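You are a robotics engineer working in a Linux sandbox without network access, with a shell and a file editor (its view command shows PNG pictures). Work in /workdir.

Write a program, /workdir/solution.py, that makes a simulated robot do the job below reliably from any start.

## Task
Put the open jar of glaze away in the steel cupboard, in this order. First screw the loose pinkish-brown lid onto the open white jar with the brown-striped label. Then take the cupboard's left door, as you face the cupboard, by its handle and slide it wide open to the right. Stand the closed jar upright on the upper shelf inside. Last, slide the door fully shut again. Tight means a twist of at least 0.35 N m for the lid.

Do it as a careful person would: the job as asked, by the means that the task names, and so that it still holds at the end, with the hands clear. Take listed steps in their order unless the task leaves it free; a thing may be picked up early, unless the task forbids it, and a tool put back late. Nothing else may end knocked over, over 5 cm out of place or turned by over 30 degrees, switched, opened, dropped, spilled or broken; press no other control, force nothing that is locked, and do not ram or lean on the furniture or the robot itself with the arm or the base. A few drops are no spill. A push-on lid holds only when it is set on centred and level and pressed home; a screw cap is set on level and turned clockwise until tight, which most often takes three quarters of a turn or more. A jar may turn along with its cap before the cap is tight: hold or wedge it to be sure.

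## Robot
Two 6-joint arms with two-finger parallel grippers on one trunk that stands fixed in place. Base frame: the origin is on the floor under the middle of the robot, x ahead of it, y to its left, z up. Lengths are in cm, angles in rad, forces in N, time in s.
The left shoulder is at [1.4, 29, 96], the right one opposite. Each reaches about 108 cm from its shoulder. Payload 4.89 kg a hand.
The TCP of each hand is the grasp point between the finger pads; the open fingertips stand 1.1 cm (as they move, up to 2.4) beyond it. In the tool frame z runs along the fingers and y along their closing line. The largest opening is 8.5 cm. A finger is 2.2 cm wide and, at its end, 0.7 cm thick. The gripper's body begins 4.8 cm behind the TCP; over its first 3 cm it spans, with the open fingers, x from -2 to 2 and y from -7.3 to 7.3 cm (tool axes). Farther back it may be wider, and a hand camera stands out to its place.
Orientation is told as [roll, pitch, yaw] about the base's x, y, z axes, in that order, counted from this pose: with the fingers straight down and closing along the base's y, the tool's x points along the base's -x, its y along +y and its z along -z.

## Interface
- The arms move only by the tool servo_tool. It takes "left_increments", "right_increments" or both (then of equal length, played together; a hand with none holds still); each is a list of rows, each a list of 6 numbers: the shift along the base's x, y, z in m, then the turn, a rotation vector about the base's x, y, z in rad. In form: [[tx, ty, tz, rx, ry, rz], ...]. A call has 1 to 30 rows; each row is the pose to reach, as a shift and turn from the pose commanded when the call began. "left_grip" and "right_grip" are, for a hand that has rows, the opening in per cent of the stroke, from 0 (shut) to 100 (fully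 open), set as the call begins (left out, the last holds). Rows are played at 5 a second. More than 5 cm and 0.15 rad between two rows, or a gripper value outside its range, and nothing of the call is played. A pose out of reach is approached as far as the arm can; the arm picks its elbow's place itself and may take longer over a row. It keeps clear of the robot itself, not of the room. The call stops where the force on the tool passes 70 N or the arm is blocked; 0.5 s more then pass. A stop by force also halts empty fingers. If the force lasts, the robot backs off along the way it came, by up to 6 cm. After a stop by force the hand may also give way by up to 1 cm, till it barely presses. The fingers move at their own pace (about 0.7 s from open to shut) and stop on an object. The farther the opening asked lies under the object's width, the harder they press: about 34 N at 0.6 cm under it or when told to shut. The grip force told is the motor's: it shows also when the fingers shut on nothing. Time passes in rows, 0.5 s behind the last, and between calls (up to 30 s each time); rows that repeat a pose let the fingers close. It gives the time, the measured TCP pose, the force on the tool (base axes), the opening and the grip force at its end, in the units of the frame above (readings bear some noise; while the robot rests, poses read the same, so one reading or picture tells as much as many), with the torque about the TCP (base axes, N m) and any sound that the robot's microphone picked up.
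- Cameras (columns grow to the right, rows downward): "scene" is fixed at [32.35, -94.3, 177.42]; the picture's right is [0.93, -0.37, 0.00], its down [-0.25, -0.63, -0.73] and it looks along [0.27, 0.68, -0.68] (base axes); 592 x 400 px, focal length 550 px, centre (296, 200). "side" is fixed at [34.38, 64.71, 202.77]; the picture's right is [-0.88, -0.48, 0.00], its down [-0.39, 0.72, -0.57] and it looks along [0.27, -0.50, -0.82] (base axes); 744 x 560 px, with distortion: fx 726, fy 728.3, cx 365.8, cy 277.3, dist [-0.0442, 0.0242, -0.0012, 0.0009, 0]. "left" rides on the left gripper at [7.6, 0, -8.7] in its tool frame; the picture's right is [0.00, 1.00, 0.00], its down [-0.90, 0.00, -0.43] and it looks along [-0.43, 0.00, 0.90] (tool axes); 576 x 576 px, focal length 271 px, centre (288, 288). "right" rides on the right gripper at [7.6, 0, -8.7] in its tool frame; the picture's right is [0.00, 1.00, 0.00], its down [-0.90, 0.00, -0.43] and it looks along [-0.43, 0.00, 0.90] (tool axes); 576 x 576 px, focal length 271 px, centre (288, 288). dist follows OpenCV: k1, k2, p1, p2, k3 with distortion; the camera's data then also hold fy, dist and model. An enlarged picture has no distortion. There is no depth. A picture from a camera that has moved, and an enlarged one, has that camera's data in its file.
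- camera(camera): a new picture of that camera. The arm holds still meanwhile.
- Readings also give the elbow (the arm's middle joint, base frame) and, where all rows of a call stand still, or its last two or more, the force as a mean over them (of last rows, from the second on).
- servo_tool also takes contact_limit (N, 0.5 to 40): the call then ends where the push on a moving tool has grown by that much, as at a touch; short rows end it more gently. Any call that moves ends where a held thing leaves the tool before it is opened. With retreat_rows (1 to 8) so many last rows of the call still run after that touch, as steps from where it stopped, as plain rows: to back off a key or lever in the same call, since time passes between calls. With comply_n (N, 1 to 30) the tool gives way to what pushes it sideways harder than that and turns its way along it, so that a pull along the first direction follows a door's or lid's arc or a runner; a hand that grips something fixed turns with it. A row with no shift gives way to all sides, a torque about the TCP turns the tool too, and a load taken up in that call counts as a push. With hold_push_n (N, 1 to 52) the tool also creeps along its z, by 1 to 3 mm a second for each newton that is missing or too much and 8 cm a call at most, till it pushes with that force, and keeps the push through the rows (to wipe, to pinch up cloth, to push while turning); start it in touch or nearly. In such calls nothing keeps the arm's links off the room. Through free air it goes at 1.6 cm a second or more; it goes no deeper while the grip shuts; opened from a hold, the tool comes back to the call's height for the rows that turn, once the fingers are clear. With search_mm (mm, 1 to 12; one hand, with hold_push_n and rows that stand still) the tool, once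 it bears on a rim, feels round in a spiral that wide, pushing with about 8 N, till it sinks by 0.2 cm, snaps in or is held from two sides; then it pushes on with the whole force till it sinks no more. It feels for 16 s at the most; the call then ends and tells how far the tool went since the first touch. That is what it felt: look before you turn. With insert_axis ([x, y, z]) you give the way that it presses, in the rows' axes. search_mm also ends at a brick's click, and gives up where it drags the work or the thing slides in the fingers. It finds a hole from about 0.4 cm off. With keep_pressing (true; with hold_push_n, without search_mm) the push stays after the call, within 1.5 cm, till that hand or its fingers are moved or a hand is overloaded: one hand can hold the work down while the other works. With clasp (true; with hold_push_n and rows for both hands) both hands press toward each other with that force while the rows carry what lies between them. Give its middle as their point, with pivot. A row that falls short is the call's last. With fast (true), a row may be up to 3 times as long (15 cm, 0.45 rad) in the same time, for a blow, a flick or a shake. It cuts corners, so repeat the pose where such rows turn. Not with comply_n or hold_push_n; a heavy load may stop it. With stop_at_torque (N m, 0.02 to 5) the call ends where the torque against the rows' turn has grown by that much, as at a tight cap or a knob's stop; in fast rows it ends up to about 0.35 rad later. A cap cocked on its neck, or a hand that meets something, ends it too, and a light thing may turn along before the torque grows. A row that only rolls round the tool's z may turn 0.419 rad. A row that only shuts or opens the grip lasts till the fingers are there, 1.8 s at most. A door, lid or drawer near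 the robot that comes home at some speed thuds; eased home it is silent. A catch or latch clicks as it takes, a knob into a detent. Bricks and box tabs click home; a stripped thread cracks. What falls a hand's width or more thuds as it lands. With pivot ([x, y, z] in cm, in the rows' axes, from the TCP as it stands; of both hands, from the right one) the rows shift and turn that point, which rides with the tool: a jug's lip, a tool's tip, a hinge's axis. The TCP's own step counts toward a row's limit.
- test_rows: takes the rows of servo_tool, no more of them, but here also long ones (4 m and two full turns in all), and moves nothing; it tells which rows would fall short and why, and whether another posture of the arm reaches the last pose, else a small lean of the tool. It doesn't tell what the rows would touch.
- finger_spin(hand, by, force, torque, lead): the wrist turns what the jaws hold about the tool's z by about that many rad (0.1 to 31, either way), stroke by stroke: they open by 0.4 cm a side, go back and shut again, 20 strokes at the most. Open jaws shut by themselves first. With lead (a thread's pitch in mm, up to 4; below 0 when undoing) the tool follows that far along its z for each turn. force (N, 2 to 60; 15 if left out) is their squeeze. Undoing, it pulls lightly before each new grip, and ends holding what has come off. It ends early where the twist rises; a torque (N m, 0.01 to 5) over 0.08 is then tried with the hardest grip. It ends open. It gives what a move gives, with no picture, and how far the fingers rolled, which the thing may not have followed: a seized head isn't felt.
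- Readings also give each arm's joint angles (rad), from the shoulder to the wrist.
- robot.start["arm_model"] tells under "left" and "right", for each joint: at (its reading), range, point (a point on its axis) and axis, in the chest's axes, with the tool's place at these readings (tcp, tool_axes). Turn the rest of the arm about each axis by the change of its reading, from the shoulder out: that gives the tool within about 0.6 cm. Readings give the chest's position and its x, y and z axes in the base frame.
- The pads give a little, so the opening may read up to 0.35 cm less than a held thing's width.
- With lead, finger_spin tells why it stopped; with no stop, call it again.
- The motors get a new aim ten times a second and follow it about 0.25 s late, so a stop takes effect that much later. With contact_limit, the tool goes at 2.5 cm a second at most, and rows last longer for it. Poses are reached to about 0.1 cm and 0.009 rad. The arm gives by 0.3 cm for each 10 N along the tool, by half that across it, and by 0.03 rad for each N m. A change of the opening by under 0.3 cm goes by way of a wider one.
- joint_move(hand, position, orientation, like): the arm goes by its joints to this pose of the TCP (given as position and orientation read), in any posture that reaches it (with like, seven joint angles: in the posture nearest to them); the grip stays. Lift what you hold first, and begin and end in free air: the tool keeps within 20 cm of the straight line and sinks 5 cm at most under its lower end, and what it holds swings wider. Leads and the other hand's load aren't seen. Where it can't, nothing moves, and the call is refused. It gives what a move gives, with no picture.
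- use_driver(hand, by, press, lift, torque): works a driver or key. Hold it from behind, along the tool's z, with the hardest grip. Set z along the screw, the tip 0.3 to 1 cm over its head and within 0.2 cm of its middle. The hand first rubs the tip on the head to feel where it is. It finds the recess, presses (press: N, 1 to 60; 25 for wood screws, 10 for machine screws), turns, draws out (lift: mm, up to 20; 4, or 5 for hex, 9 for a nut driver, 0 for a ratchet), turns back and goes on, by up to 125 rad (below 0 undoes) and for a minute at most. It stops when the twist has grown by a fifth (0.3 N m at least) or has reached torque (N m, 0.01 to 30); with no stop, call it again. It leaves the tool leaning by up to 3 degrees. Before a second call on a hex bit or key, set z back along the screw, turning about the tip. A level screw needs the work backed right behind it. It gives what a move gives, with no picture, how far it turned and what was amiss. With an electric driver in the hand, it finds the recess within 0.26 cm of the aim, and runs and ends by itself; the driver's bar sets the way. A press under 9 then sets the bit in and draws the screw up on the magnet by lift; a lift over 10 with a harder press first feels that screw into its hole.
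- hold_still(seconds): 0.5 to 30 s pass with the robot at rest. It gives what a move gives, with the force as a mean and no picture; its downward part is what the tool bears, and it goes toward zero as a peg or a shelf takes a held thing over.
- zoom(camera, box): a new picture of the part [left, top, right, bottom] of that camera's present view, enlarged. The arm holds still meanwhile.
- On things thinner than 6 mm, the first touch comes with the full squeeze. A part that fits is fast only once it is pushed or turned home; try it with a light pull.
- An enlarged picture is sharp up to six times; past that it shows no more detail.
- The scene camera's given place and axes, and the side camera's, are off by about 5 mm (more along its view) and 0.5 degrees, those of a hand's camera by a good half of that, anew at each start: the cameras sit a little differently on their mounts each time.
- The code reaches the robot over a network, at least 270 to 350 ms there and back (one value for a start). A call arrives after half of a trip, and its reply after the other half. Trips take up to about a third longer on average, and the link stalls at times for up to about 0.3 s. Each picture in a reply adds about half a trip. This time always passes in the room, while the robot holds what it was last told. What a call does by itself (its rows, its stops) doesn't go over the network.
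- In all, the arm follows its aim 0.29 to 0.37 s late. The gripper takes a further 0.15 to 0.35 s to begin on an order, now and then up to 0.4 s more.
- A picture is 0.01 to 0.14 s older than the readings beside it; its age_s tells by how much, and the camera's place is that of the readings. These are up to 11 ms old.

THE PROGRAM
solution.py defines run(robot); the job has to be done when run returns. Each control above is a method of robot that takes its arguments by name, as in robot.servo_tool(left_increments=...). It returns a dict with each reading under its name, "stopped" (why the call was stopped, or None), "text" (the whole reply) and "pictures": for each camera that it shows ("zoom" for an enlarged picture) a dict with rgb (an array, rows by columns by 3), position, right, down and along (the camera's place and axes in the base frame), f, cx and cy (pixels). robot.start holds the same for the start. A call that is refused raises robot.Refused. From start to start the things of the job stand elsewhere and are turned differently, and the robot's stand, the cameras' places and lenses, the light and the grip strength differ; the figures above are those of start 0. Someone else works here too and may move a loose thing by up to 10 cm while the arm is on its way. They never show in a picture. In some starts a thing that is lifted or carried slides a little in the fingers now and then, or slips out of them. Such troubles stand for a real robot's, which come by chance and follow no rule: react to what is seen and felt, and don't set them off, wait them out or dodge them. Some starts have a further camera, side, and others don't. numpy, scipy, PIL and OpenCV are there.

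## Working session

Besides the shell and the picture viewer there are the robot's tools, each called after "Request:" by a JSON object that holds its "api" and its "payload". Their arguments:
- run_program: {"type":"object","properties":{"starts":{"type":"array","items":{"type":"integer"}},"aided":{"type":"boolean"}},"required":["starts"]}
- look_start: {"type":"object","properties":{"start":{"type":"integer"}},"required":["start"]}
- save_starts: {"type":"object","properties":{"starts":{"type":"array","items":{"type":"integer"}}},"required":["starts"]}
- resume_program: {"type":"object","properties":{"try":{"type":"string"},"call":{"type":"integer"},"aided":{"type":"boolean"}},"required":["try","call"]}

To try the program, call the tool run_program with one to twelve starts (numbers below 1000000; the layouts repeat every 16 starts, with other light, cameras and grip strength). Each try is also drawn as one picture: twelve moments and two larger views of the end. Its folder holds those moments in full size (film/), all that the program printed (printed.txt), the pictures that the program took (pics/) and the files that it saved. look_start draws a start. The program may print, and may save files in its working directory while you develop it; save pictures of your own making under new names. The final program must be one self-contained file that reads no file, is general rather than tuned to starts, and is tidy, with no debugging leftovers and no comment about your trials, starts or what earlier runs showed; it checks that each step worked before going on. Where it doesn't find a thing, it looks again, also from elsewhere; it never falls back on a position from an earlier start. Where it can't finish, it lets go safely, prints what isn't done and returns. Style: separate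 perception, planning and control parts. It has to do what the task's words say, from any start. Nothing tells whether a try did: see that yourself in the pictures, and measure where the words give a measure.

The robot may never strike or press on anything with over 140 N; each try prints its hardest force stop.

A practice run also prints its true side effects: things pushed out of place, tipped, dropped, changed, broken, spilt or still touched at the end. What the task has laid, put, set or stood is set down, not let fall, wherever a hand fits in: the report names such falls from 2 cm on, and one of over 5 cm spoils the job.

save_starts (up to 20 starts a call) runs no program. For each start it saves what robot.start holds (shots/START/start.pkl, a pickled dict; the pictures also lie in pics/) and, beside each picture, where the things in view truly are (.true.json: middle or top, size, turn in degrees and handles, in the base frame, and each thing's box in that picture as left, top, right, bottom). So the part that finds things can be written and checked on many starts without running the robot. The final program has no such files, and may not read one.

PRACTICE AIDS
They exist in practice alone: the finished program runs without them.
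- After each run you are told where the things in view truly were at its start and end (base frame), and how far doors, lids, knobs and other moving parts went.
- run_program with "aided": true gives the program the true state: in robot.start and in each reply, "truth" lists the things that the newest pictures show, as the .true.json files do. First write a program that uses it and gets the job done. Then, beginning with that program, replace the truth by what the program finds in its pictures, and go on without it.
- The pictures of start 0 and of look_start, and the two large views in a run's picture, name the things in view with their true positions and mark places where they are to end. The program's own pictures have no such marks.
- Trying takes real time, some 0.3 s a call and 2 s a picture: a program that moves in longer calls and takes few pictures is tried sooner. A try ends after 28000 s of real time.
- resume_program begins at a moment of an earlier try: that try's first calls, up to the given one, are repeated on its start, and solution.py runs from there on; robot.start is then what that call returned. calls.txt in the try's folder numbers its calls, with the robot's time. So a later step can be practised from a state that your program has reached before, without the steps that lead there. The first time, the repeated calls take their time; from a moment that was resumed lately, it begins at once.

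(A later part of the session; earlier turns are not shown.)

```bash
cd /workdir; cat dev/p2a_model.py; cat dev/p2b_route.py; cat dev/p3_control.py
```

```text
# ----------------------------------------------------------------------------
# Planning: the arms' kinematics, the room's clearance and the choice of paths
# ----------------------------------------------------------------------------

UPPER_ARM, FOREARM, WRIST_SIDE, WRIST_LINK, HAND_LENGTH = 42.5, 39.2, 13.4, 10.0, 24.21
ELBOW, WRIST, ROLL = 2, 4, 5
WRIST_BEND = 0.35
WRIST_UNDER, WRIST_OVER = 1, -1


class Arm:
    """One arm's kinematics. The sign of the wrist joint names its posture."""

    def __init__(self, name, start):
        model = start["arm_model"][name]
        self.name = name
        self.side = math.copysign(1.0, model["axis"][0][2])
        self.base = np.add(start["chest position"], model["point"][0])
        ranges = np.delete(model["range"], 2, axis=0)
        self.low, self.high = ranges[:, 0] + 0.1, ranges[:, 1] - 0.1
        self.low[ELBOW] += 0.07

    def links(self, joints):
        """The places and directions along the arm for rows of joint angles."""
        q = np.atleast_2d(joints)
        ahead, inward = self._plane(self.side * q[:, 0])

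        def leaning(angle):
            return np.sin(angle)[:, None] * ahead + np.cos(angle)[:, None] * UP

        lean = q[:, 1] + q[:, 2] - q[:, 3] + math.pi / 2
        link = leaning(lean)
        elbow = self.base + UPPER_ARM * leaning(q[:, 1])
        wrist = elbow + FOREARM * leaning(q[:, 1] + q[:, 2])
        z = np.cos(q[:, 4:5]) * inward + np.sin(q[:, 4:5]) * leaning(lean + math.pi / 2)
        x = -np.cos(q[:, 5:6]) * link - np.sin(q[:, 5:6]) * self.side * np.cross(z, link)
        tcp = wrist + WRIST_SIDE * inward + WRIST_LINK * link + HAND_LENGTH * z
        return inward, elbow, wrist, link, tcp, np.stack([x, np.cross(z, x), z], axis=-1)

    def poses(self, joints):
        return list(map(Pose, *self.links(joints)[-2:]))

    def solve(self, poses, posture):
        """Joint angles for a run of poses, or None if the arm cannot follow it."""
        axes = np.array([pose.axes for pose in poses])
        x, z = axes[:, :, 0], axes[:, :, 2]
        centre = np.array([pose.point for pose in poses]) - HAND_LENGTH * z - self.base
        distance = np.hypot(centre[:, 0], centre[:, 1])
        if distance.min() < WRIST_SIDE + 3.0:
            return None
        heading = (np.arctan2(centre[:, 1], centre[:, 0])
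                   - self.side * np.arcsin(WRIST_SIDE / distance))
        ahead, inward = self._plane(heading)
        bend = posture * np.arccos(np.clip((z * inward).sum(1), -1, 1))
        lean = np.arctan2(posture * (z * ahead).sum(1), posture * z[:, 2]) - math.pi / 2
        link = np.sin(lean)[:, None] * ahead + np.cos(lean)[:, None] * UP
        wrist = centre - WRIST_LINK * link
        out, up = (wrist * ahead).sum(1), wrist[:, 2]
        cosine = (out ** 2 + up ** 2 - UPPER_ARM ** 2 - FOREARM ** 2) / (2 * UPPER_ARM * FOREARM)
        elbow = np.arccos(np.clip(cosine, -1, 1))
        shoulder = np.arctan2(out, up) - np.arctan2(FOREARM * np.sin(elbow),
                                                    UPPER_ARM + FOREARM * np.cos(elbow))
        pitch = (shoulder + elbow + math.pi / 2 - lean - self.low[3]) % math.tau + self.low[3]
        roll = np.arctan2(self.side * (np.cross(x, link) * z).sum(1), -(link * x).sum(1))
        q = np.column_stack([self.side * heading, shoulder, elbow, pitch, bend, roll])
        smooth = len(q) < 2 or np.abs(np.diff(q, axis=0)).max() < 0.45
        return q if smooth and self.allows(q, posture) else None

    def allows(self, joints, posture):
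        """Whether joint angles lie within the ranges and away from the singular poses."""
        q = np.atleast_2d(joints)
        out = (UPPER_ARM * np.sin(q[:, 1]) + FOREARM * np.sin(q[:, 1] + q[:, 2])
               + WRIST_LINK * np.cos(q[:, 1] + q[:, 2] - q[:, 3]))
        return bool(np.all(q >= self.low) and np.all(q <= self.high) and np.all(out > 12.0)
                    and np.all(posture * q[:, WRIST] >= WRIST_BEND - 1e-6))

    def balls(self, joints, opening, load=()):
        """Balls that cover the arm, the hand and its load: centres and radii."""
        inward, elbow, wrist, link, tcp, axes = self.links(joints)
        shoulder = self.base + 13.8 * inward
        corner = wrist + WRIST_SIDE * inward
        centre = corner + WRIST_LINK * link
        rods = [(shoulder + 0.25 * (elbow - self.base), elbow + 13.8 * inward, 5.2, 7),
                (elbow + 15.5 * inward, elbow + inward, 6.4, 4),
                (elbow + 0.7 * inward, wrist + 0.7 * inward, 4.4, 10),
                (wrist - 2.0 * inward, corner, 4.5, 5),
                (corner - 2.5 * link, centre, 4.5, 4),
                (centre - 2.5 * axes[:, :, 2], tcp - 13.0 * axes[:, :, 2], 4.3, 5)]
        centres = [np.linspace(a, b, count, axis=1) for a, b, _, count in rods]
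        radii = [np.full(count, radius) for _, _, radius, count in rods]
        hand = np.array(hand_balls(opening) + list(load))
        centres.append(tcp[:, None] + np.einsum("nij,kj->nki", axes, hand[:, :3]))
        return np.concatenate(centres, axis=1), np.concatenate(radii + [hand[:, 3]])

    def _plane(self, heading):
        cos, sin, zero = np.cos(heading), np.sin(heading), np.zeros_like(heading)
        return np.column_stack([cos, sin, zero]), self.side * np.column_stack([-sin, cos, zero])


UPPER_BALLS, FOREARM_BALLS, WRIST_BALLS, HAND_BALLS = (
    slice(0, 11), slice(11, 19), slice(26, 35), slice(35, None))


def hand_balls(opening):
    """Balls (x, y, z, radius) in tool axes that cover the gripper and its camera."""
    half, tip = opening / 2, fingertip_reach(opening)
    balls = [(0, 0, -9.8, 4.0), (7.9, 0, -10.2, 2.2), (5.0, 0, -11.5, 1.6), (-4.0, 0, -10.7, 2.3)]
    for side in (-1, 1):
        balls += [(0, side * (half + 0.3), tip - 1.0, 1.0), (0, side * (half + 0.7), tip - 2.7, 1.2),
                  (0, side * (half + 1.4), tip - 4.6, 1.6), (0, side * (half / 2 + 3.3), -6.3, 2.0),
                  (0, side * 2.2, -6.9, 2.2)]
    return balls


def box_distance(points, low, high):
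    """The distance of points from an upright box, negative inside it."""
    beyond = np.maximum(np.subtract(low, points), np.subtract(points, high))
    return np.linalg.norm(np.maximum(beyond, 0), axis=-1) + np.minimum(beyond.max(axis=-1), 0)


def post_distance(points, centre, radius, top):
    """The distance of points from an upright cylinder that reaches down to the floor."""
    out = np.linalg.norm(points[..., :2] - centre[:2], axis=-1) - radius
    up = points[..., 2] - top
    return np.hypot(np.maximum(out, 0), np.maximum(up, 0)) + np.minimum(np.maximum(out, up), 0)


class Clutter:
    """The distance from whatever stands on the cupboard's top, in its axes."""

    ORIGIN = np.array([-15.0, -TOP_WIDTH - 15.0, TOP_Z])
    SHAPE = (int(TOP_DEPTH) + 30, int(TOP_WIDTH) + 30, 40)

    def __init__(self, points):
        self.points = np.reshape(points, (-1, 3))
        heights = np.full(self.SHAPE[:2], -1.0)
        cells = np.round(self.points - self.ORIGIN).astype(int)
        np.maximum.at(heights, (cells[:, 0], cells[:, 1]), cells[:, 2])
        free = np.arange(self.SHAPE[2]) > heights[..., None]
        self.grid = (np.full(self.SHAPE, 20.0) if free.all()
                     else ndimage.distance_transform_edt(free) - 0.3)

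    def distance(self, points):
        index = points - self.ORIGIN
        inside = np.clip(index, 0, np.subtract(self.SHAPE, 1))
        near = ndimage.map_coordinates(self.grid, np.moveaxis(inside, -1, 0), order=1)
        return np.hypot(np.maximum(near, 0), np.linalg.norm(index - inside, axis=-1))


@dataclass(frozen=True)
class Room:
    """Everything that an arm has to keep clear of."""

    cupboard: Pose
    clutter: Clutter
    jar: np.ndarray = None
    lid: np.ndarray = None
    door: float = 0.0
    handle: bool = True
    parked: dict = field(default_factory=dict)

    def distance(self, points):
        """The distance of base-frame points from the furniture and the things on it."""
        local = self.cupboard.inner(points)
        left, right = POST_V[0], -TOP_WIDTH - POST_V[0]
        boxes = [((0, -TOP_WIDTH, APRON_Z), (TOP_DEPTH, 0, TOP_Z)),
                 ((FRONT_U - 1, right, LINTEL_Z), (TOP_DEPTH, left, APRON_Z)),
                 ((FRONT_U, POST_V[1], 0), (TOP_DEPTH, left, APRON_Z)),
                 ((FRONT_U, right, 0), (TOP_DEPTH, POST_V[1] - self.door, APRON_Z)),
                 ((FRONT_U, right, 0), (TOP_DEPTH, left, SHELF_Z)),
                 ((-300, -300, 0), (TOP_DEPTH, -TOP_WIDTH - 35, TOP_Z + 10))]
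        bars = [-TOP_WIDTH - HANDLE[1]] + [HANDLE[1] - self.door] * self.handle
        boxes += [((HANDLE[0] - 0.7, v - 1, HANDLE[2] - 7), (FRONT_U, v + 1, HANDLE[2] + 7))
                  for v in bars]
        gaps = [box_distance(local, *box) for box in boxes]
        gaps += [self.clutter.distance(local), TOP_DEPTH - local[..., 0], 55.0 - local[..., 1]]
        if self.jar is not None:
            gaps.append(post_distance(points, self.jar, JAR_RADIUS, self.jar[2] + CLOSED_HEIGHT))
        if self.lid is not None:
            gaps.append(post_distance(points, self.lid, LID_RADIUS, self.lid[2] + LID_HEIGHT))
        return np.min(gaps, axis=0)

    def clearance(self, arm, joints, opening=FULL_OPENING, load=()):
        """For each row of joint angles, the least gap to the room and the robot itself."""
        centres, radii = arm.balls(joints, opening, load)
        stand = [box_distance(centres, (-13, -57, 73), (17, 57, 80)),
                 post_distance(centres, np.zeros(2), 8.0, 80.0),
                 post_distance(centres, np.array([-8.0, 0.0]), 4.0, 150.0),
                 np.linalg.norm(centres - (-4.0, 0.0, 155.0), axis=-1) - 10.0]
        gaps = [(np.min(stand + [self.distance(centres)], axis=0) - radii).min(axis=1)]
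        own = slice(WRIST_BALLS.start, None)
        base = post_distance(centres[:, own], arm.base, 7.0, arm.base[2] + 8.0)
        gaps.append((base - radii[own]).min(axis=1))
        gaps.append(ball_gap(centres[:, own], radii[own], centres[:, UPPER_BALLS], radii[UPPER_BALLS]))
        gaps.append(ball_gap(centres[:, HAND_BALLS], radii[HAND_BALLS],
                             centres[:, FOREARM_BALLS], radii[FOREARM_BALLS]) + 1.5)
        for other, at in self.parked.items():
            if other is not arm:
                gaps.append(ball_gap(centres, radii, *other.balls(at, FULL_OPENING)) - 2.0)
        return np.min(gaps, axis=0)


def ball_gap(centres, radii, others, other_radii):
    """The least gap between two sets of balls, for each row of them."""
    squares = ((centres ** 2).sum(-1)[:, :, None] + (others ** 2).sum(-1)[:, None]
               - 2 * centres @ np.swapaxes(others, 1, 2))
    return (np.sqrt(np.maximum(squares, 0)) - radii[:, None] - other_radii).min(axis=(1, 2))


REST = np.array([-0.9, -0.5, 1.7, 1.2, math.pi / 2, 0.0])
JOINT_WEIGHTS = np.array([1.0, 1.0, 0.7, 0.4, 0.35, 0.15])


def posture_of(joints):
    return WRIST_UNDER if joints[WRIST] > 0 else WRIST_OVER


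def joint_distance(first, second):
    return np.linalg.norm((first - second) * JOINT_WEIGHTS, axis=-1)


def joint_line(start, end, step=0.025):
    return np.linspace(start, end, 2 + int(joint_distance(start, end) / step))


class Router:
    """Finds clear ways through an arm's joint space."""

    MARGIN = 4.0

    def __init__(self, room, arm, opening=FULL_OPENING):
        self.room, self.arm, self.opening = room, arm, opening
        self.random = np.random.default_rng(0)
        self.ends = []

    def route(self, start, goal):
        """Legs of joint angles from start to goal; the wrist flips between two legs."""
        start = np.clip(start, self.arm.low, self.arm.high)
        self.ends = [(end, self._gaps(end)[0]) for end in (start, goal)]
        if posture_of(start) == posture_of(goal):
            choices = [[(start, goal)]]
        else:
            choices = [[(start, before), (after, goal)] for before, after in self._flips(start, goal)]
        for attempts in (0, 400):
            for ends in choices:
                legs = [self._leg(*pair, attempts) for pair in ends]
                if all(leg is not None for leg in legs):
                    return legs
        return None

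    def _gaps(self, joints):
        return self.room.clearance(self.arm, joints, self.opening)

    def _clear(self, start, end):
        """Whether a straight joint move keeps the margin, which is less near a tight end."""
        line = joint_line(start, end)
        if not self.arm.allows(line, posture_of(start)):
            return False
        needed = np.full(len(line), self.MARGIN)
        for joints, gap in self.ends:
            needed = np.minimum(needed, gap - 0.3 + 8.0 * joint_distance(line, joints))
        return bool(np.all(self._gaps(line) >= needed))

    def _flips(self, start, goal, count=12):
        """Pairs of joint angles, well in the clear, on both sides of the straight wrist."""
        spread = np.array([0.5, 0.4, 0.5, 0.6, 0.0, 0.3]) * self.random.random((300, 1))
        before = (start + goal) / 2 + spread * self.random.normal(size=(300, 6)) * 1.5
        before[:, WRIST] = posture_of(start) * (WRIST_BEND + 0.05)
        before = before[np.argsort(joint_distance(before, start) + joint_distance(before, goal))]
        pairs = ((joints, joints * [1, 1, 1, 1, -1, 1]) for joints in before
                 if self.arm.allows(joints, posture_of(start)) and joints[ELBOW] > 0.6)
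        clear = (pair for pair in pairs if self._gaps(np.linspace(*pair, 4)).min() > 2 * self.MARGIN)
        return list(itertools.islice(clear, count))

    def _leg(self, start, goal, attempts):
        """Corners of a way in one posture: two trees grow toward each other."""
        if self._clear(start, goal):
            return [start, goal]
        trees = [[[start]], [[goal]]]
        for attempt in range(attempts):
            grown, other = trees[attempt % 2], trees[1 - attempt % 2]
            aim = (start + (goal - start) * self.random.random()
                   + self.random.normal(size=6) * (0.3 + attempt / attempts))
            branch = min(grown, key=lambda way: joint_distance(way[-1], aim))
            corner = branch[-1] + (aim - branch[-1]) * min(1.0, 0.4 / joint_distance(branch[-1], aim))
            if not self._clear(branch[-1], corner):
                continue
            grown.append(branch + [corner])
            meeting = min(other, key=lambda way: joint_distance(way[-1], corner))
            if self._clear(corner, meeting[-1]):
                way = grown[-1] + meeting[::-1]
                return self._shortened(way[::-1] if attempt % 2 else way)
        return None

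    def _shortened(self, way):
        for _ in range(40):
            if len(way) < 3:
                break
            i, j = sorted(self.random.choice(len(way) - 1, 2, replace=False))
            first, second = (way[k] + (way[k + 1] - way[k]) * self.random.random() for k in (i, j))
            if self._clear(first, second):
                way = way[:i + 1] + [first, second] + way[j + 1:]
        return way


def survey_poses(cupboard, v, back=0.0):
    """Four poses in front of the top from which the hand camera sees it around v."""
    axes = tool_axes(cupboard.heading, 1.06, math.pi)
    places = [(-3, v - 14, 128), (-3, v, 129), (-4, v + 14, 127), (4, v + 3, 120)]
    return [Pose(cupboard.outer(np.subtract(place, (back, 0, back / 2))), axes) for place in places]


# ----------------------------------------------------------------------------
# Control: paths become robot calls
# ----------------------------------------------------------------------------

class Body:
    """The link to the robot and its latest readings."""

    def __init__(self, robot):
        self.robot = robot
        self.readings = dict(robot.start)

    def call(self, control, **arguments):
        reply = getattr(self.robot, control)(**arguments)
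        self.readings.update(reply)
        return reply

    def picture(self, camera):
        return self.call("camera", camera=camera)["pictures"][camera]

    def enlarged(self, camera, box):
        return self.call("zoom", camera=camera, box=[int(edge) for edge in box])["pictures"]["zoom"]


class Hand:
    """Moves one arm and reads its senses."""

    ROWS = 30

    def __init__(self, body, arm):
        self.body, self.arm, self.name = body, arm, arm.name
        self.aim = self.pose

    def _reading(self, name):
        return np.array(self.body.readings[f"{self.name}_{name}"], float)

    @property
    def pose(self):
        axes = Rotation.from_euler("xyz", self._reading("orientation")).as_matrix() @ FINGERS_DOWN
        return Pose(self._reading("position"), axes)

    @property
    def joints(self):
        return np.delete(self._reading("joint angles"), 2)

    @property
    def force(self):
        return self._reading("wrist_force")

    @property
    def torque(self):
        return self._reading("wrist_torque")

    @property
    def opening(self):
        return float(self._reading("width"))

    def play(self, poses, opening=None, **options):
        """Take the tool through poses, one a row; give the reason if it was stopped."""
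        if opening is not None:
            options[f"{self.name}_grip"] = float(np.clip(100 * opening / FULL_OPENING, 0, 100))
        for first in range(0, len(poses), self.ROWS):
            part = poses[first:first + self.ROWS]
            options[f"{self.name}_increments"] = [
                [*((pose.point - self.aim.point) / 100).tolist(),
                 *turn_between(self.aim.axes, pose.axes).tolist()] for pose in part]
            stopped = self.body.call("servo_tool", **options)["stopped"]
            self.aim = self.pose if stopped else part[-1]
            if stopped:
                return stopped
        return None

    def glide(self, poses, step=3.0, angle=0.11, **options):
        """Move in straight lines through poses."""
        return self.play(interpolate([self.aim, *poses], step, angle), **options)

    def set_opening(self, opening):
        return self.play([self.aim] * 4, opening=opening)

    def follow(self, legs):
        """Move along the legs of a route; give the reason if it was stopped."""
        for number, leg in enumerate(legs):
            stopped = self._flip(leg[0]) if number else None
            stopped = stopped or self.play(self._rows(leg))
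            if stopped:
                return stopped
        return None

    def _rows(self, corners):
        joints = np.concatenate([joint_line(*pair, 0.004) for pair in zip(corners, corners[1:])])
        poses = self.arm.poses(joints)
        points = np.array([pose.point for pose in poses])
        axes = Rotation.from_matrix([pose.axes for pose in poses])
        shares = np.max([np.linalg.norm(np.diff(points, axis=0), axis=1) / 3.8,
                         (axes[1:] * axes[:-1].inv()).magnitude() / 0.11,
                         np.abs(np.diff(joints, axis=0)).max(axis=1) / 0.14], axis=0)
        rows = np.searchsorted(np.cumsum(shares), np.arange(1, shares.sum()))
        return interpolate([self.aim, poses[0]]) + [poses[row] for row in rows] + poses[-1:]

    def _flip(self, joints):
        pose = self.arm.poses(joints)[0]
        angles = Rotation.from_matrix(pose.axes @ FINGERS_DOWN).as_euler("xyz")
        reply = self.body.call("joint_move", hand=self.name, position=pose.point.tolist(),
                               orientation=angles.tolist(), like=np.insert(joints, 2, 0.0).tolist())
        self.aim = self.pose if reply["stopped"] else pose
        return reply["stopped"]
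```

```bash
cd /workdir; cat dev/data.py dev/devlib.py dev/mont.py dev/ex5.py
```

```text
from base import *
import os
def start(i): return pickle.load(open(f'/workdir/shots/{i}/start.pkl','rb'))
def truth(i):
    th={}
    for f in glob.glob(f'/workdir/shots/{i}/pics/*.true.json'):
        for t in json.load(open(f))['things']: th[t['name']]=t
    return th
def cup(i):
    t=truth(i%16)['left glaze cupboard sliding door']; a=t['axis']; yaw=math.atan2(a[0],-a[1])
    return np.array([t['centre'][0],t['centre'][1],0]),rot(UP,yaw),yaw
def pic(path):
    p=json.load(open(path[:-4]+'.json')); p={k:(np.array(v) if isinstance(v,list) else v) for k,v in p.items()}
    p['rgb']=cv2.imread(path)[...,::-1].copy(); return p
def sample(p,X):
    uv=project(p,X).astype(np.float32)-0.5; ok=((X-p['position'])@p['along']>1)&(uv[...,0]>0)&(uv[...,1]>0)&(uv[...,0]<p['rgb'].shape[1]-1)&(uv[...,1]<p['rgb'].shape[0]-1)
    im=cv2.remap(p['rgb'],uv[...,0],uv[...,1],cv2.INTER_LINEAR).astype(np.float32); im[~ok]=np.nan
    return im
def cupf(i):
    o,R,yaw=cup(i); return o+R@np.array([-4.2,33.4,0]),R,yaw
import sys,os,glob,time
import data
from data import start,truth,cupf
def load(*parts):
    src=''.join(open('/workdir/dev/'+p).read() for p in parts)
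    import types; m=types.ModuleType('sol'); sys.modules['sol']=m; exec(compile(src,'sol','exec'),m.__dict__); return m
def fake_clutter(np):
    pts=[]
    for u,v,r,z in [(16,-18,8.5,97.1),(33,-48.6,3.8,101.6),(47,-46.6,5.8,98.5),(43,-30.6,6,104.5)]:
        for a in np.arange(0,6.3,0.08): pts.append((u+r*np.cos(a),v+r*np.sin(a),z))
    for u in np.arange(5,30.1,1):
        for v in np.arange(-118,-67.9,1): pts.append((u,v,92.5))
    return np.array(pts)
import sys,cv2,numpy as np,os
def mont(files,out,cols=3,size=576):
    ims=[]
    for f in files:
        im=cv2.imread(f) if isinstance(f,str) else f
        s=size/max(im.shape[:2]); im=cv2.resize(im,None,fx=s,fy=s,interpolation=cv2.INTER_AREA if s<1 else cv2.INTER_CUBIC)
        c=np.zeros((size,size,3),np.uint8); c[:im.shape[0],:im.shape[1]]=im[:size,:size]
        if isinstance(f,str): cv2.putText(c,os.path.basename(f)[:-4],(5,18),0,0.55,(0,255,255),1)
        ims.append(c)
    while len(ims)%cols: ims.append(np.zeros_like(ims[0]))
    cv2.imwrite(out,np.vstack([np.hstack(ims[i:i+cols]) for i in range(0,len(ims),cols)]))
if __name__=='__main__':
    mont(sys.argv[4:],sys.argv[1],int(sys.argv[2]),int(sys.argv[3]))
def run(robot):
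    import pickle, time
    body=Body(robot); arms={n:Arm(n,robot.start) for n in ('left','right')}; hands={n:Hand(body,a) for n,a in arms.items()}
    door=[t for t in robot.start['truth'] if 'door' in t['name']][0]; jar=at_height([t for t in robot.start['truth'] if t['name']=='glaze jar'][0]['centre'],90)
    yaw=math.atan2(door['axis'][0],-door['axis'][1]); R=turn(UP,yaw); C=Pose(at_height(door['centre'],0)+R@[-4.2,33.4,0],R)
    lid=C.outer([17,-57,90])
    tall=np.array([(u,v,105) for u in range(2,60) for v in range(-119,0)])
    def room(): return Room(C,Clutter(tall),parked={arms[n]:hands[n].joints for n in arms})
    def go(h,q):
        t=time.time(); legs=Router(room(),h.arm).route(h.joints,q); print('route',[len(l) for l in legs],round(time.time()-t,2),h.follow(legs),np.round(h.joints-q,3),body.readings['time'])
    w=min(arms,key=lambda n:np.linalg.norm(arms[n].base-C.outer([0,-45,96]))); h=hands[w]; o=hands['left' if w=='right' else 'right']
    go(o,REST)
    log=[]
    def shot(tag):
        p=body.picture(w); log.append((tag,p,h.pose.point,h.pose.axes,h.opening,body.readings['truth']))
    ps=survey_poses(C,-45)
    go(h,h.arm.solve(ps[:1],1)[0]); shot('survey')
    for p in ps[1:]: print(h.glide([p])); shot('survey')
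    for tag,X in (('lid',lid),('jar',jar)):
        for hd in (0.0,2.0):
            for pitch in np.arange(math.pi/2,0.9,-0.1):
                A=turn(level(yaw+math.pi/2),pitch-math.pi/2)@turn(UP,yaw+hd)@FINGERS_DOWN
                q=h.arm.solve([Pose(at_height(X,109.5)+A[:,0]*-2,A)],1)
                if q is not None: go(h,q[0]); shot(tag); break
    for hd in (0,0.3,-0.3,0.5):
        A=tool_axes(yaw+hd,0.3); q=h.arm.solve([Pose(at_height(jar,108.5),A).backed(14)],-1)
        if q is not None and room().clearance(h.arm,q)[0]>1: go(h,q[0]); shot('side'); break
    for hd,p in ((0,0.15),(0,0.4),(0.3,0.4),(-0.3,0.4)):
        A=tool_axes(yaw+hd,p); q=h.arm.solve([Pose(C.outer(HANDLE),A).backed(9)],-1)
        if q is not None and room().clearance(h.arm,q)[0]>2: go(h,q[0]); shot('door'); break
    pickle.dump((robot.start,w,log),open('log.pkl','wb'))
```

```bash
cd /workdir; cat dev/base.py; ls runs; ls runs/010_start16 runs/010_start16/pics; ls shots/0 shots/0/pics; cat shots/0/pics/000_scene.true.json | head -150
```

```text
import math, pickle, json, glob
import numpy as np, cv2
from scipy.spatial.transform import Rotation as Rot
UP=np.array([0,0,1.0]); R0=np.diag([-1.,1,-1])
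def rpy2R(o): return Rot.from_euler('xyz',o).as_matrix()@R0
def R2rpy(R): return Rot.from_matrix(R@R0).as_euler('xyz')
def rot(axis,a): return Rot.from_rotvec(np.asarray(axis,float)*a).as_matrix()
def tool_R(yaw,pitch,roll=0.0):
    """tool z heads along yaw, pitch below level; roll 0: camera on top/ahead"""
    z=np.array([math.cos(yaw)*math.cos(pitch),math.sin(yaw)*math.cos(pitch),-math.sin(pitch)])
    x=np.array([math.cos(yaw)*math.sin(pitch),math.sin(yaw)*math.sin(pitch),math.cos(pitch)])
    R=np.stack([x,np.cross(z,x),z],1)
    return R@rot([0,0,1],roll)
L1,L2,D4,D5,D6=42.5,39.2,13.4,10.0,24.21
LO=np.array([-2.96706,-1.65806,0.03491,-1.15192,-2.96706,-3.05433]); HI=np.array([2.96706,1.95477,2.86234,4.76475,2.96706,3.05433])
def sgn(h): return 1.0 if h=='right' else -1.0
def fk(h,q,full=False):
    s=sgn(h); B=np.array([6,-42*s,96.]); th=s*q[0]
    a=np.array([math.cos(th),math.sin(th),0]); n=np.array([-math.sin(th),math.cos(th),0])
    d=lambda t: math.sin(t)*a+math.cos(t)*UP
    E=B+L1*d(q[1]); W1=E+L2*d(q[1]+q[2]); ph=q[1]+q[2]-q[3]+math.pi/2
    e=d(ph); W2=W1+s*D4*n; W=W2+D5*e
    t=s*n*math.cos(q[4])+d(ph+math.pi/2)*math.sin(q[4])
    x=rot(s*t,q[5])@(-e)
    R=np.stack([x,np.cross(t,x),t],1); P=W+D6*t
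    if full: return dict(B=B,E=E,W1=W1,W2=W2,W=W,n=s*n,e=e,P=P,R=R)
    return P,R
def ik(h,P,R,br):
    s=sgn(h); B=np.array([6,-42*s,96.]); t=R[:,2]; W=P-D6*t-B
    r=math.hypot(W[0],W[1])
    if r<=D4: return None
    th=math.atan2(W[1],W[0])-s*math.asin(D4/r)
    a=np.array([math.cos(th),math.sin(th),0]); n=np.array([-math.sin(th),math.cos(th),0])
    q5=br*math.acos(np.clip(s*t@n,-1,1))
    ph=math.atan2(br*(t@a),br*t[2])-math.pi/2
    e=math.sin(ph)*a+math.cos(ph)*UP
    w=W-D5*e; u,v=w@a,w[2]
    c=(u*u+v*v-L1*L1-L2*L2)/(2*L1*L2)
    if abs(c)>1: return None
    q3=math.acos(c); q2=math.atan2(u,v)-math.atan2(L2*math.sin(q3),L1+L2*c)
    q4=(q2+q3+math.pi/2-ph-LO[3]+0.18)%(2*math.pi)+LO[3]-0.18
    q6=math.atan2(np.cross(-e,R[:,0])@(s*t),-e@R[:,0])
    return np.array([s*th,q2,q3,q4,q5,q6])
def q6of(q7): q=np.array(q7,float); return q[[0,1,3,4,5,6]]
def q7of(q): return [float(q[0]),float(q[1]),0.0,*map(float,q[2:])]
def project(p,X):
    X=np.asarray(X,float)-p['position']; z=X@p['along']; x=X@p['right']/z; y=X@p['down']/z
    if p.get('dist') is not None:
        k1,k2,p1,p2,k3=p['dist']; r=x*x+y*y; g=1+k1*r+k2*r*r+k3*r**3
        x,y=x*g+2*p1*x*y+p2*(r+2*x*x),y*g+p1*(r+2*y*y)+2*p2*x*y
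    return np.stack([p['cx']+p['f']*x,p['cy']+p.get('fy',p['f'])*y],-1)
def ray(p,uv):
    uv=np.asarray(uv,float); x=(uv[...,0]-p['cx'])/p['f']; y=(uv[...,1]-p['cy'])/p.get('fy',p['f'])
    if p.get('dist') is not None:
        k1,k2,p1,p2,k3=p['dist']; x0,y0=x,y
        for _ in range(6):
            r=x*x+y*y; g=1+k1*r+k2*r*r+k3*r**3
            x,y=(x0-2*p1*x*y-p2*(r+2*x*x))/g,(y0-p1*(r+2*y*y)-2*p2*x*y)/g
    return x[...,None]*np.array(p['right'])+y[...,None]*np.array(p['down'])+np.array(p['along'])
def onz(p,uv,z):
    d=ray(p,uv); return p['position']+d*((z-p['position'][2])/d[...,2])[...,None]
class Bot:
    def __init__(s,robot): s.r=robot; s.last=robot.start
    def pose(s,h): return np.array(s.last[h+'_position'],float),rpy2R(s.last[h+'_orientation'])
    def q(s,h): return q6of(s.last[h+'_joint angles'])
    def call(s,name,**k):
        r=getattr(s.r,name)(**k)
        if 'left_position' in r or 'right_position' in r: s.last={**s.last,**r}
        return r
    def show(s,h,tag=''):
        l=s.last; print(tag,h,'t',l['time'],'P',l[h+'_position'],'O',l[h+'_orientation'],'F',l[h+'_wrist_force'],'T',l[h+'_wrist_torque'],'w',l[h+'_width'],'g',l[h+'_gripper_force'],'q',l[h+'_joint angles'],'stop',l.get('stopped'))
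    def poses(s,h,poses,grip=None,**k):
        r=None
        for i in range(0,len(poses),30):
            P0,Ra=s.pose(h)
            rows=[[*map(float,(P-P0)/100),*map(float,Rot.from_matrix(R@Ra.T).as_rotvec())] for P,R in poses[i:i+30]]
            a={h+'_increments':rows,**k}
            if grip is not None: a[h+'_grip']=grip
            r=s.call('servo_tool',**a)
            if r['stopped']: print('STOP',r['stopped']); break
        return r
    def line(s,h,P,R=None,step=3.0,turn=0.12,grip=None,hold=0,**k):
        P0,Ra=s.pose(h); R=Ra if R is None else R; P=np.array(P,float)
        w=Rot.from_matrix(R@Ra.T).as_rotvec()
        n=max(1,math.ceil(np.linalg.norm(P-P0)/step),math.ceil(np.linalg.norm(w)/turn))
        return s.poses(h,[(P0+(P-P0)*i/n,rot(w,i/n)@Ra) for i in list(range(1,n+1))+[n]*hold],grip,**k)
    def joints(s,h,q1,**k):
        q0=s.q(h); n=400; out=[]; Pl,Rl=fk(h,q0)
        for i in range(1,n+1):
            P,R=fk(h,q0+(q1-q0)*i/n)
            if i==n or np.linalg.norm(P-Pl)>3.5 or Rot.from_matrix(R@Rl.T).magnitude()>0.11: out.append((P,R)); Pl,Rl=P,R
        return s.poses(h,out,**k)
002_start2
003_start0
004_start5
005_start5
006_start5
007_start5
008_start5
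009_start2
009_start7
010_start16
010_start19
010_start20
010_start27
010_start28
010_start29
010_start33
010_start34
010_start38
010_start46
010_start47
010_start56
runs/010_start16:
calls.txt
film
film.png
log.pkl
pics
printed.txt
solution.py

runs/010_start16/pics:
000_left.json
000_left.png
000_right.json
000_right.png
000_scene.json
000_scene.png
000_side.json
000_side.png
004_right.json
004_right.png
006_right.json
006_right.png
009_right.json
009_right.png
011_right.json
011_right.png
014_right.json
014_right.png
017_right.json
017_right.png
020_right.json
020_right.png
023_right.json
023_right.png
029_right.json
029_right.png
032_right.json
032_right.png
shots/0:
pics
start.pkl

shots/0/pics:
000_left.json
000_left.png
000_left.true.json
000_right.json
000_right.png
000_right.true.json
000_scene.json
000_scene.png
000_scene.true.json
000_side.json
000_side.png
000_side.true.json
{"time_s": 0.0, "things": [{"name": "glaze jar", "centre": [86.5, -14.9, 95.6], "size": [7.6, 7.6, 11.3], "yaw": 158.0, "tilt": 0, "foot_top_z": [90.0, 101.3], "box": [373, 154, 410, 210]}, {"name": "left glaze cupboard sliding door", "centre": [74.2, -3.4, 52.8], "handles": [[69.4, 21.0, 63.0]], "moves": "slides", "axis": [0.0, -1.0, 0.0], "now": 0.0, "shut_open": [0.0, 44.0], "box": [269, 158, 371, 400]}]}
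```

```bash
cd /workdir; python3 dev/mont.py view/m.png 4 480 $(for i in 0 1 2 3 4 5 6 7 8 9 10 11 12 13 14 15; do echo shots/$i/pics/000_scene.png; done)
```

```text
(no output)
```

View /workdir/view/m.png

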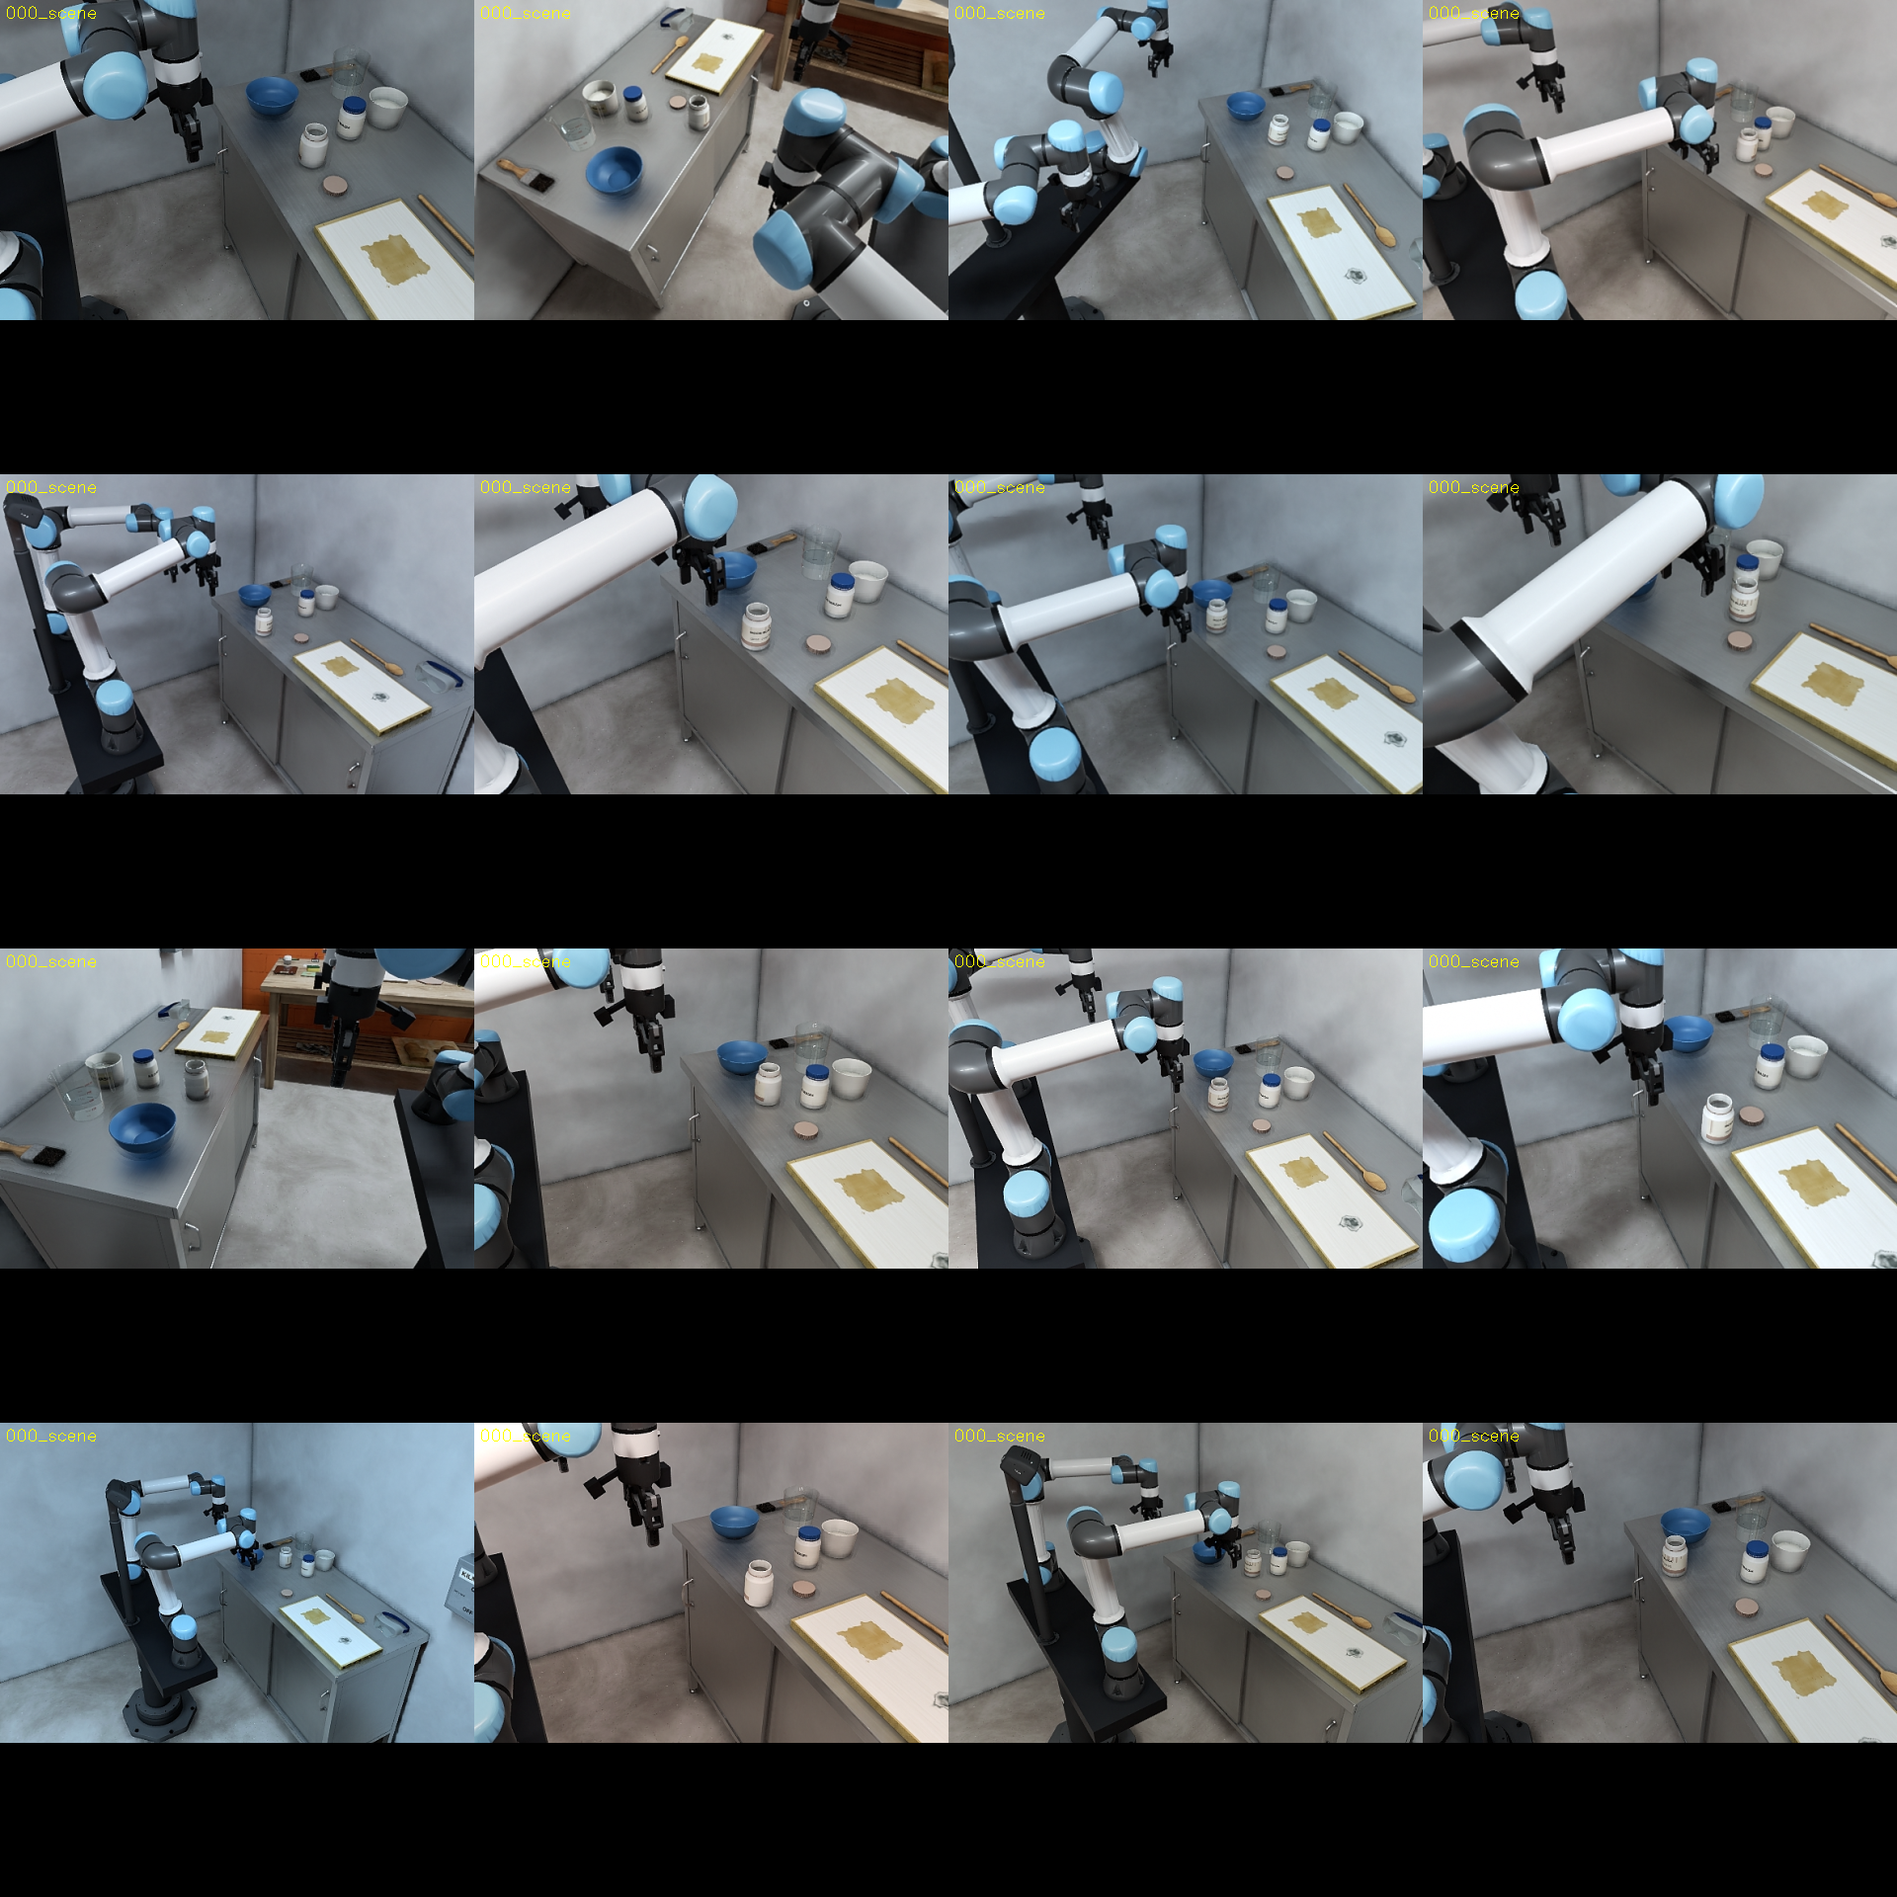

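```bash
cd /workdir; python3 dev/mont.py view/m.png 6 320 $(for i in 0 1 2 3 4 5 6 7 8 9 12 14; do echo shots/$i/pics/000_left.png shots/$i/pics/000_right.png; done); python3 dev/mont.py view/m2.png 4 480 runs/010_start16/pics/0{04,06,09,11,14,17,20,23,29,32}_right.png
```

```text
(no output)
```

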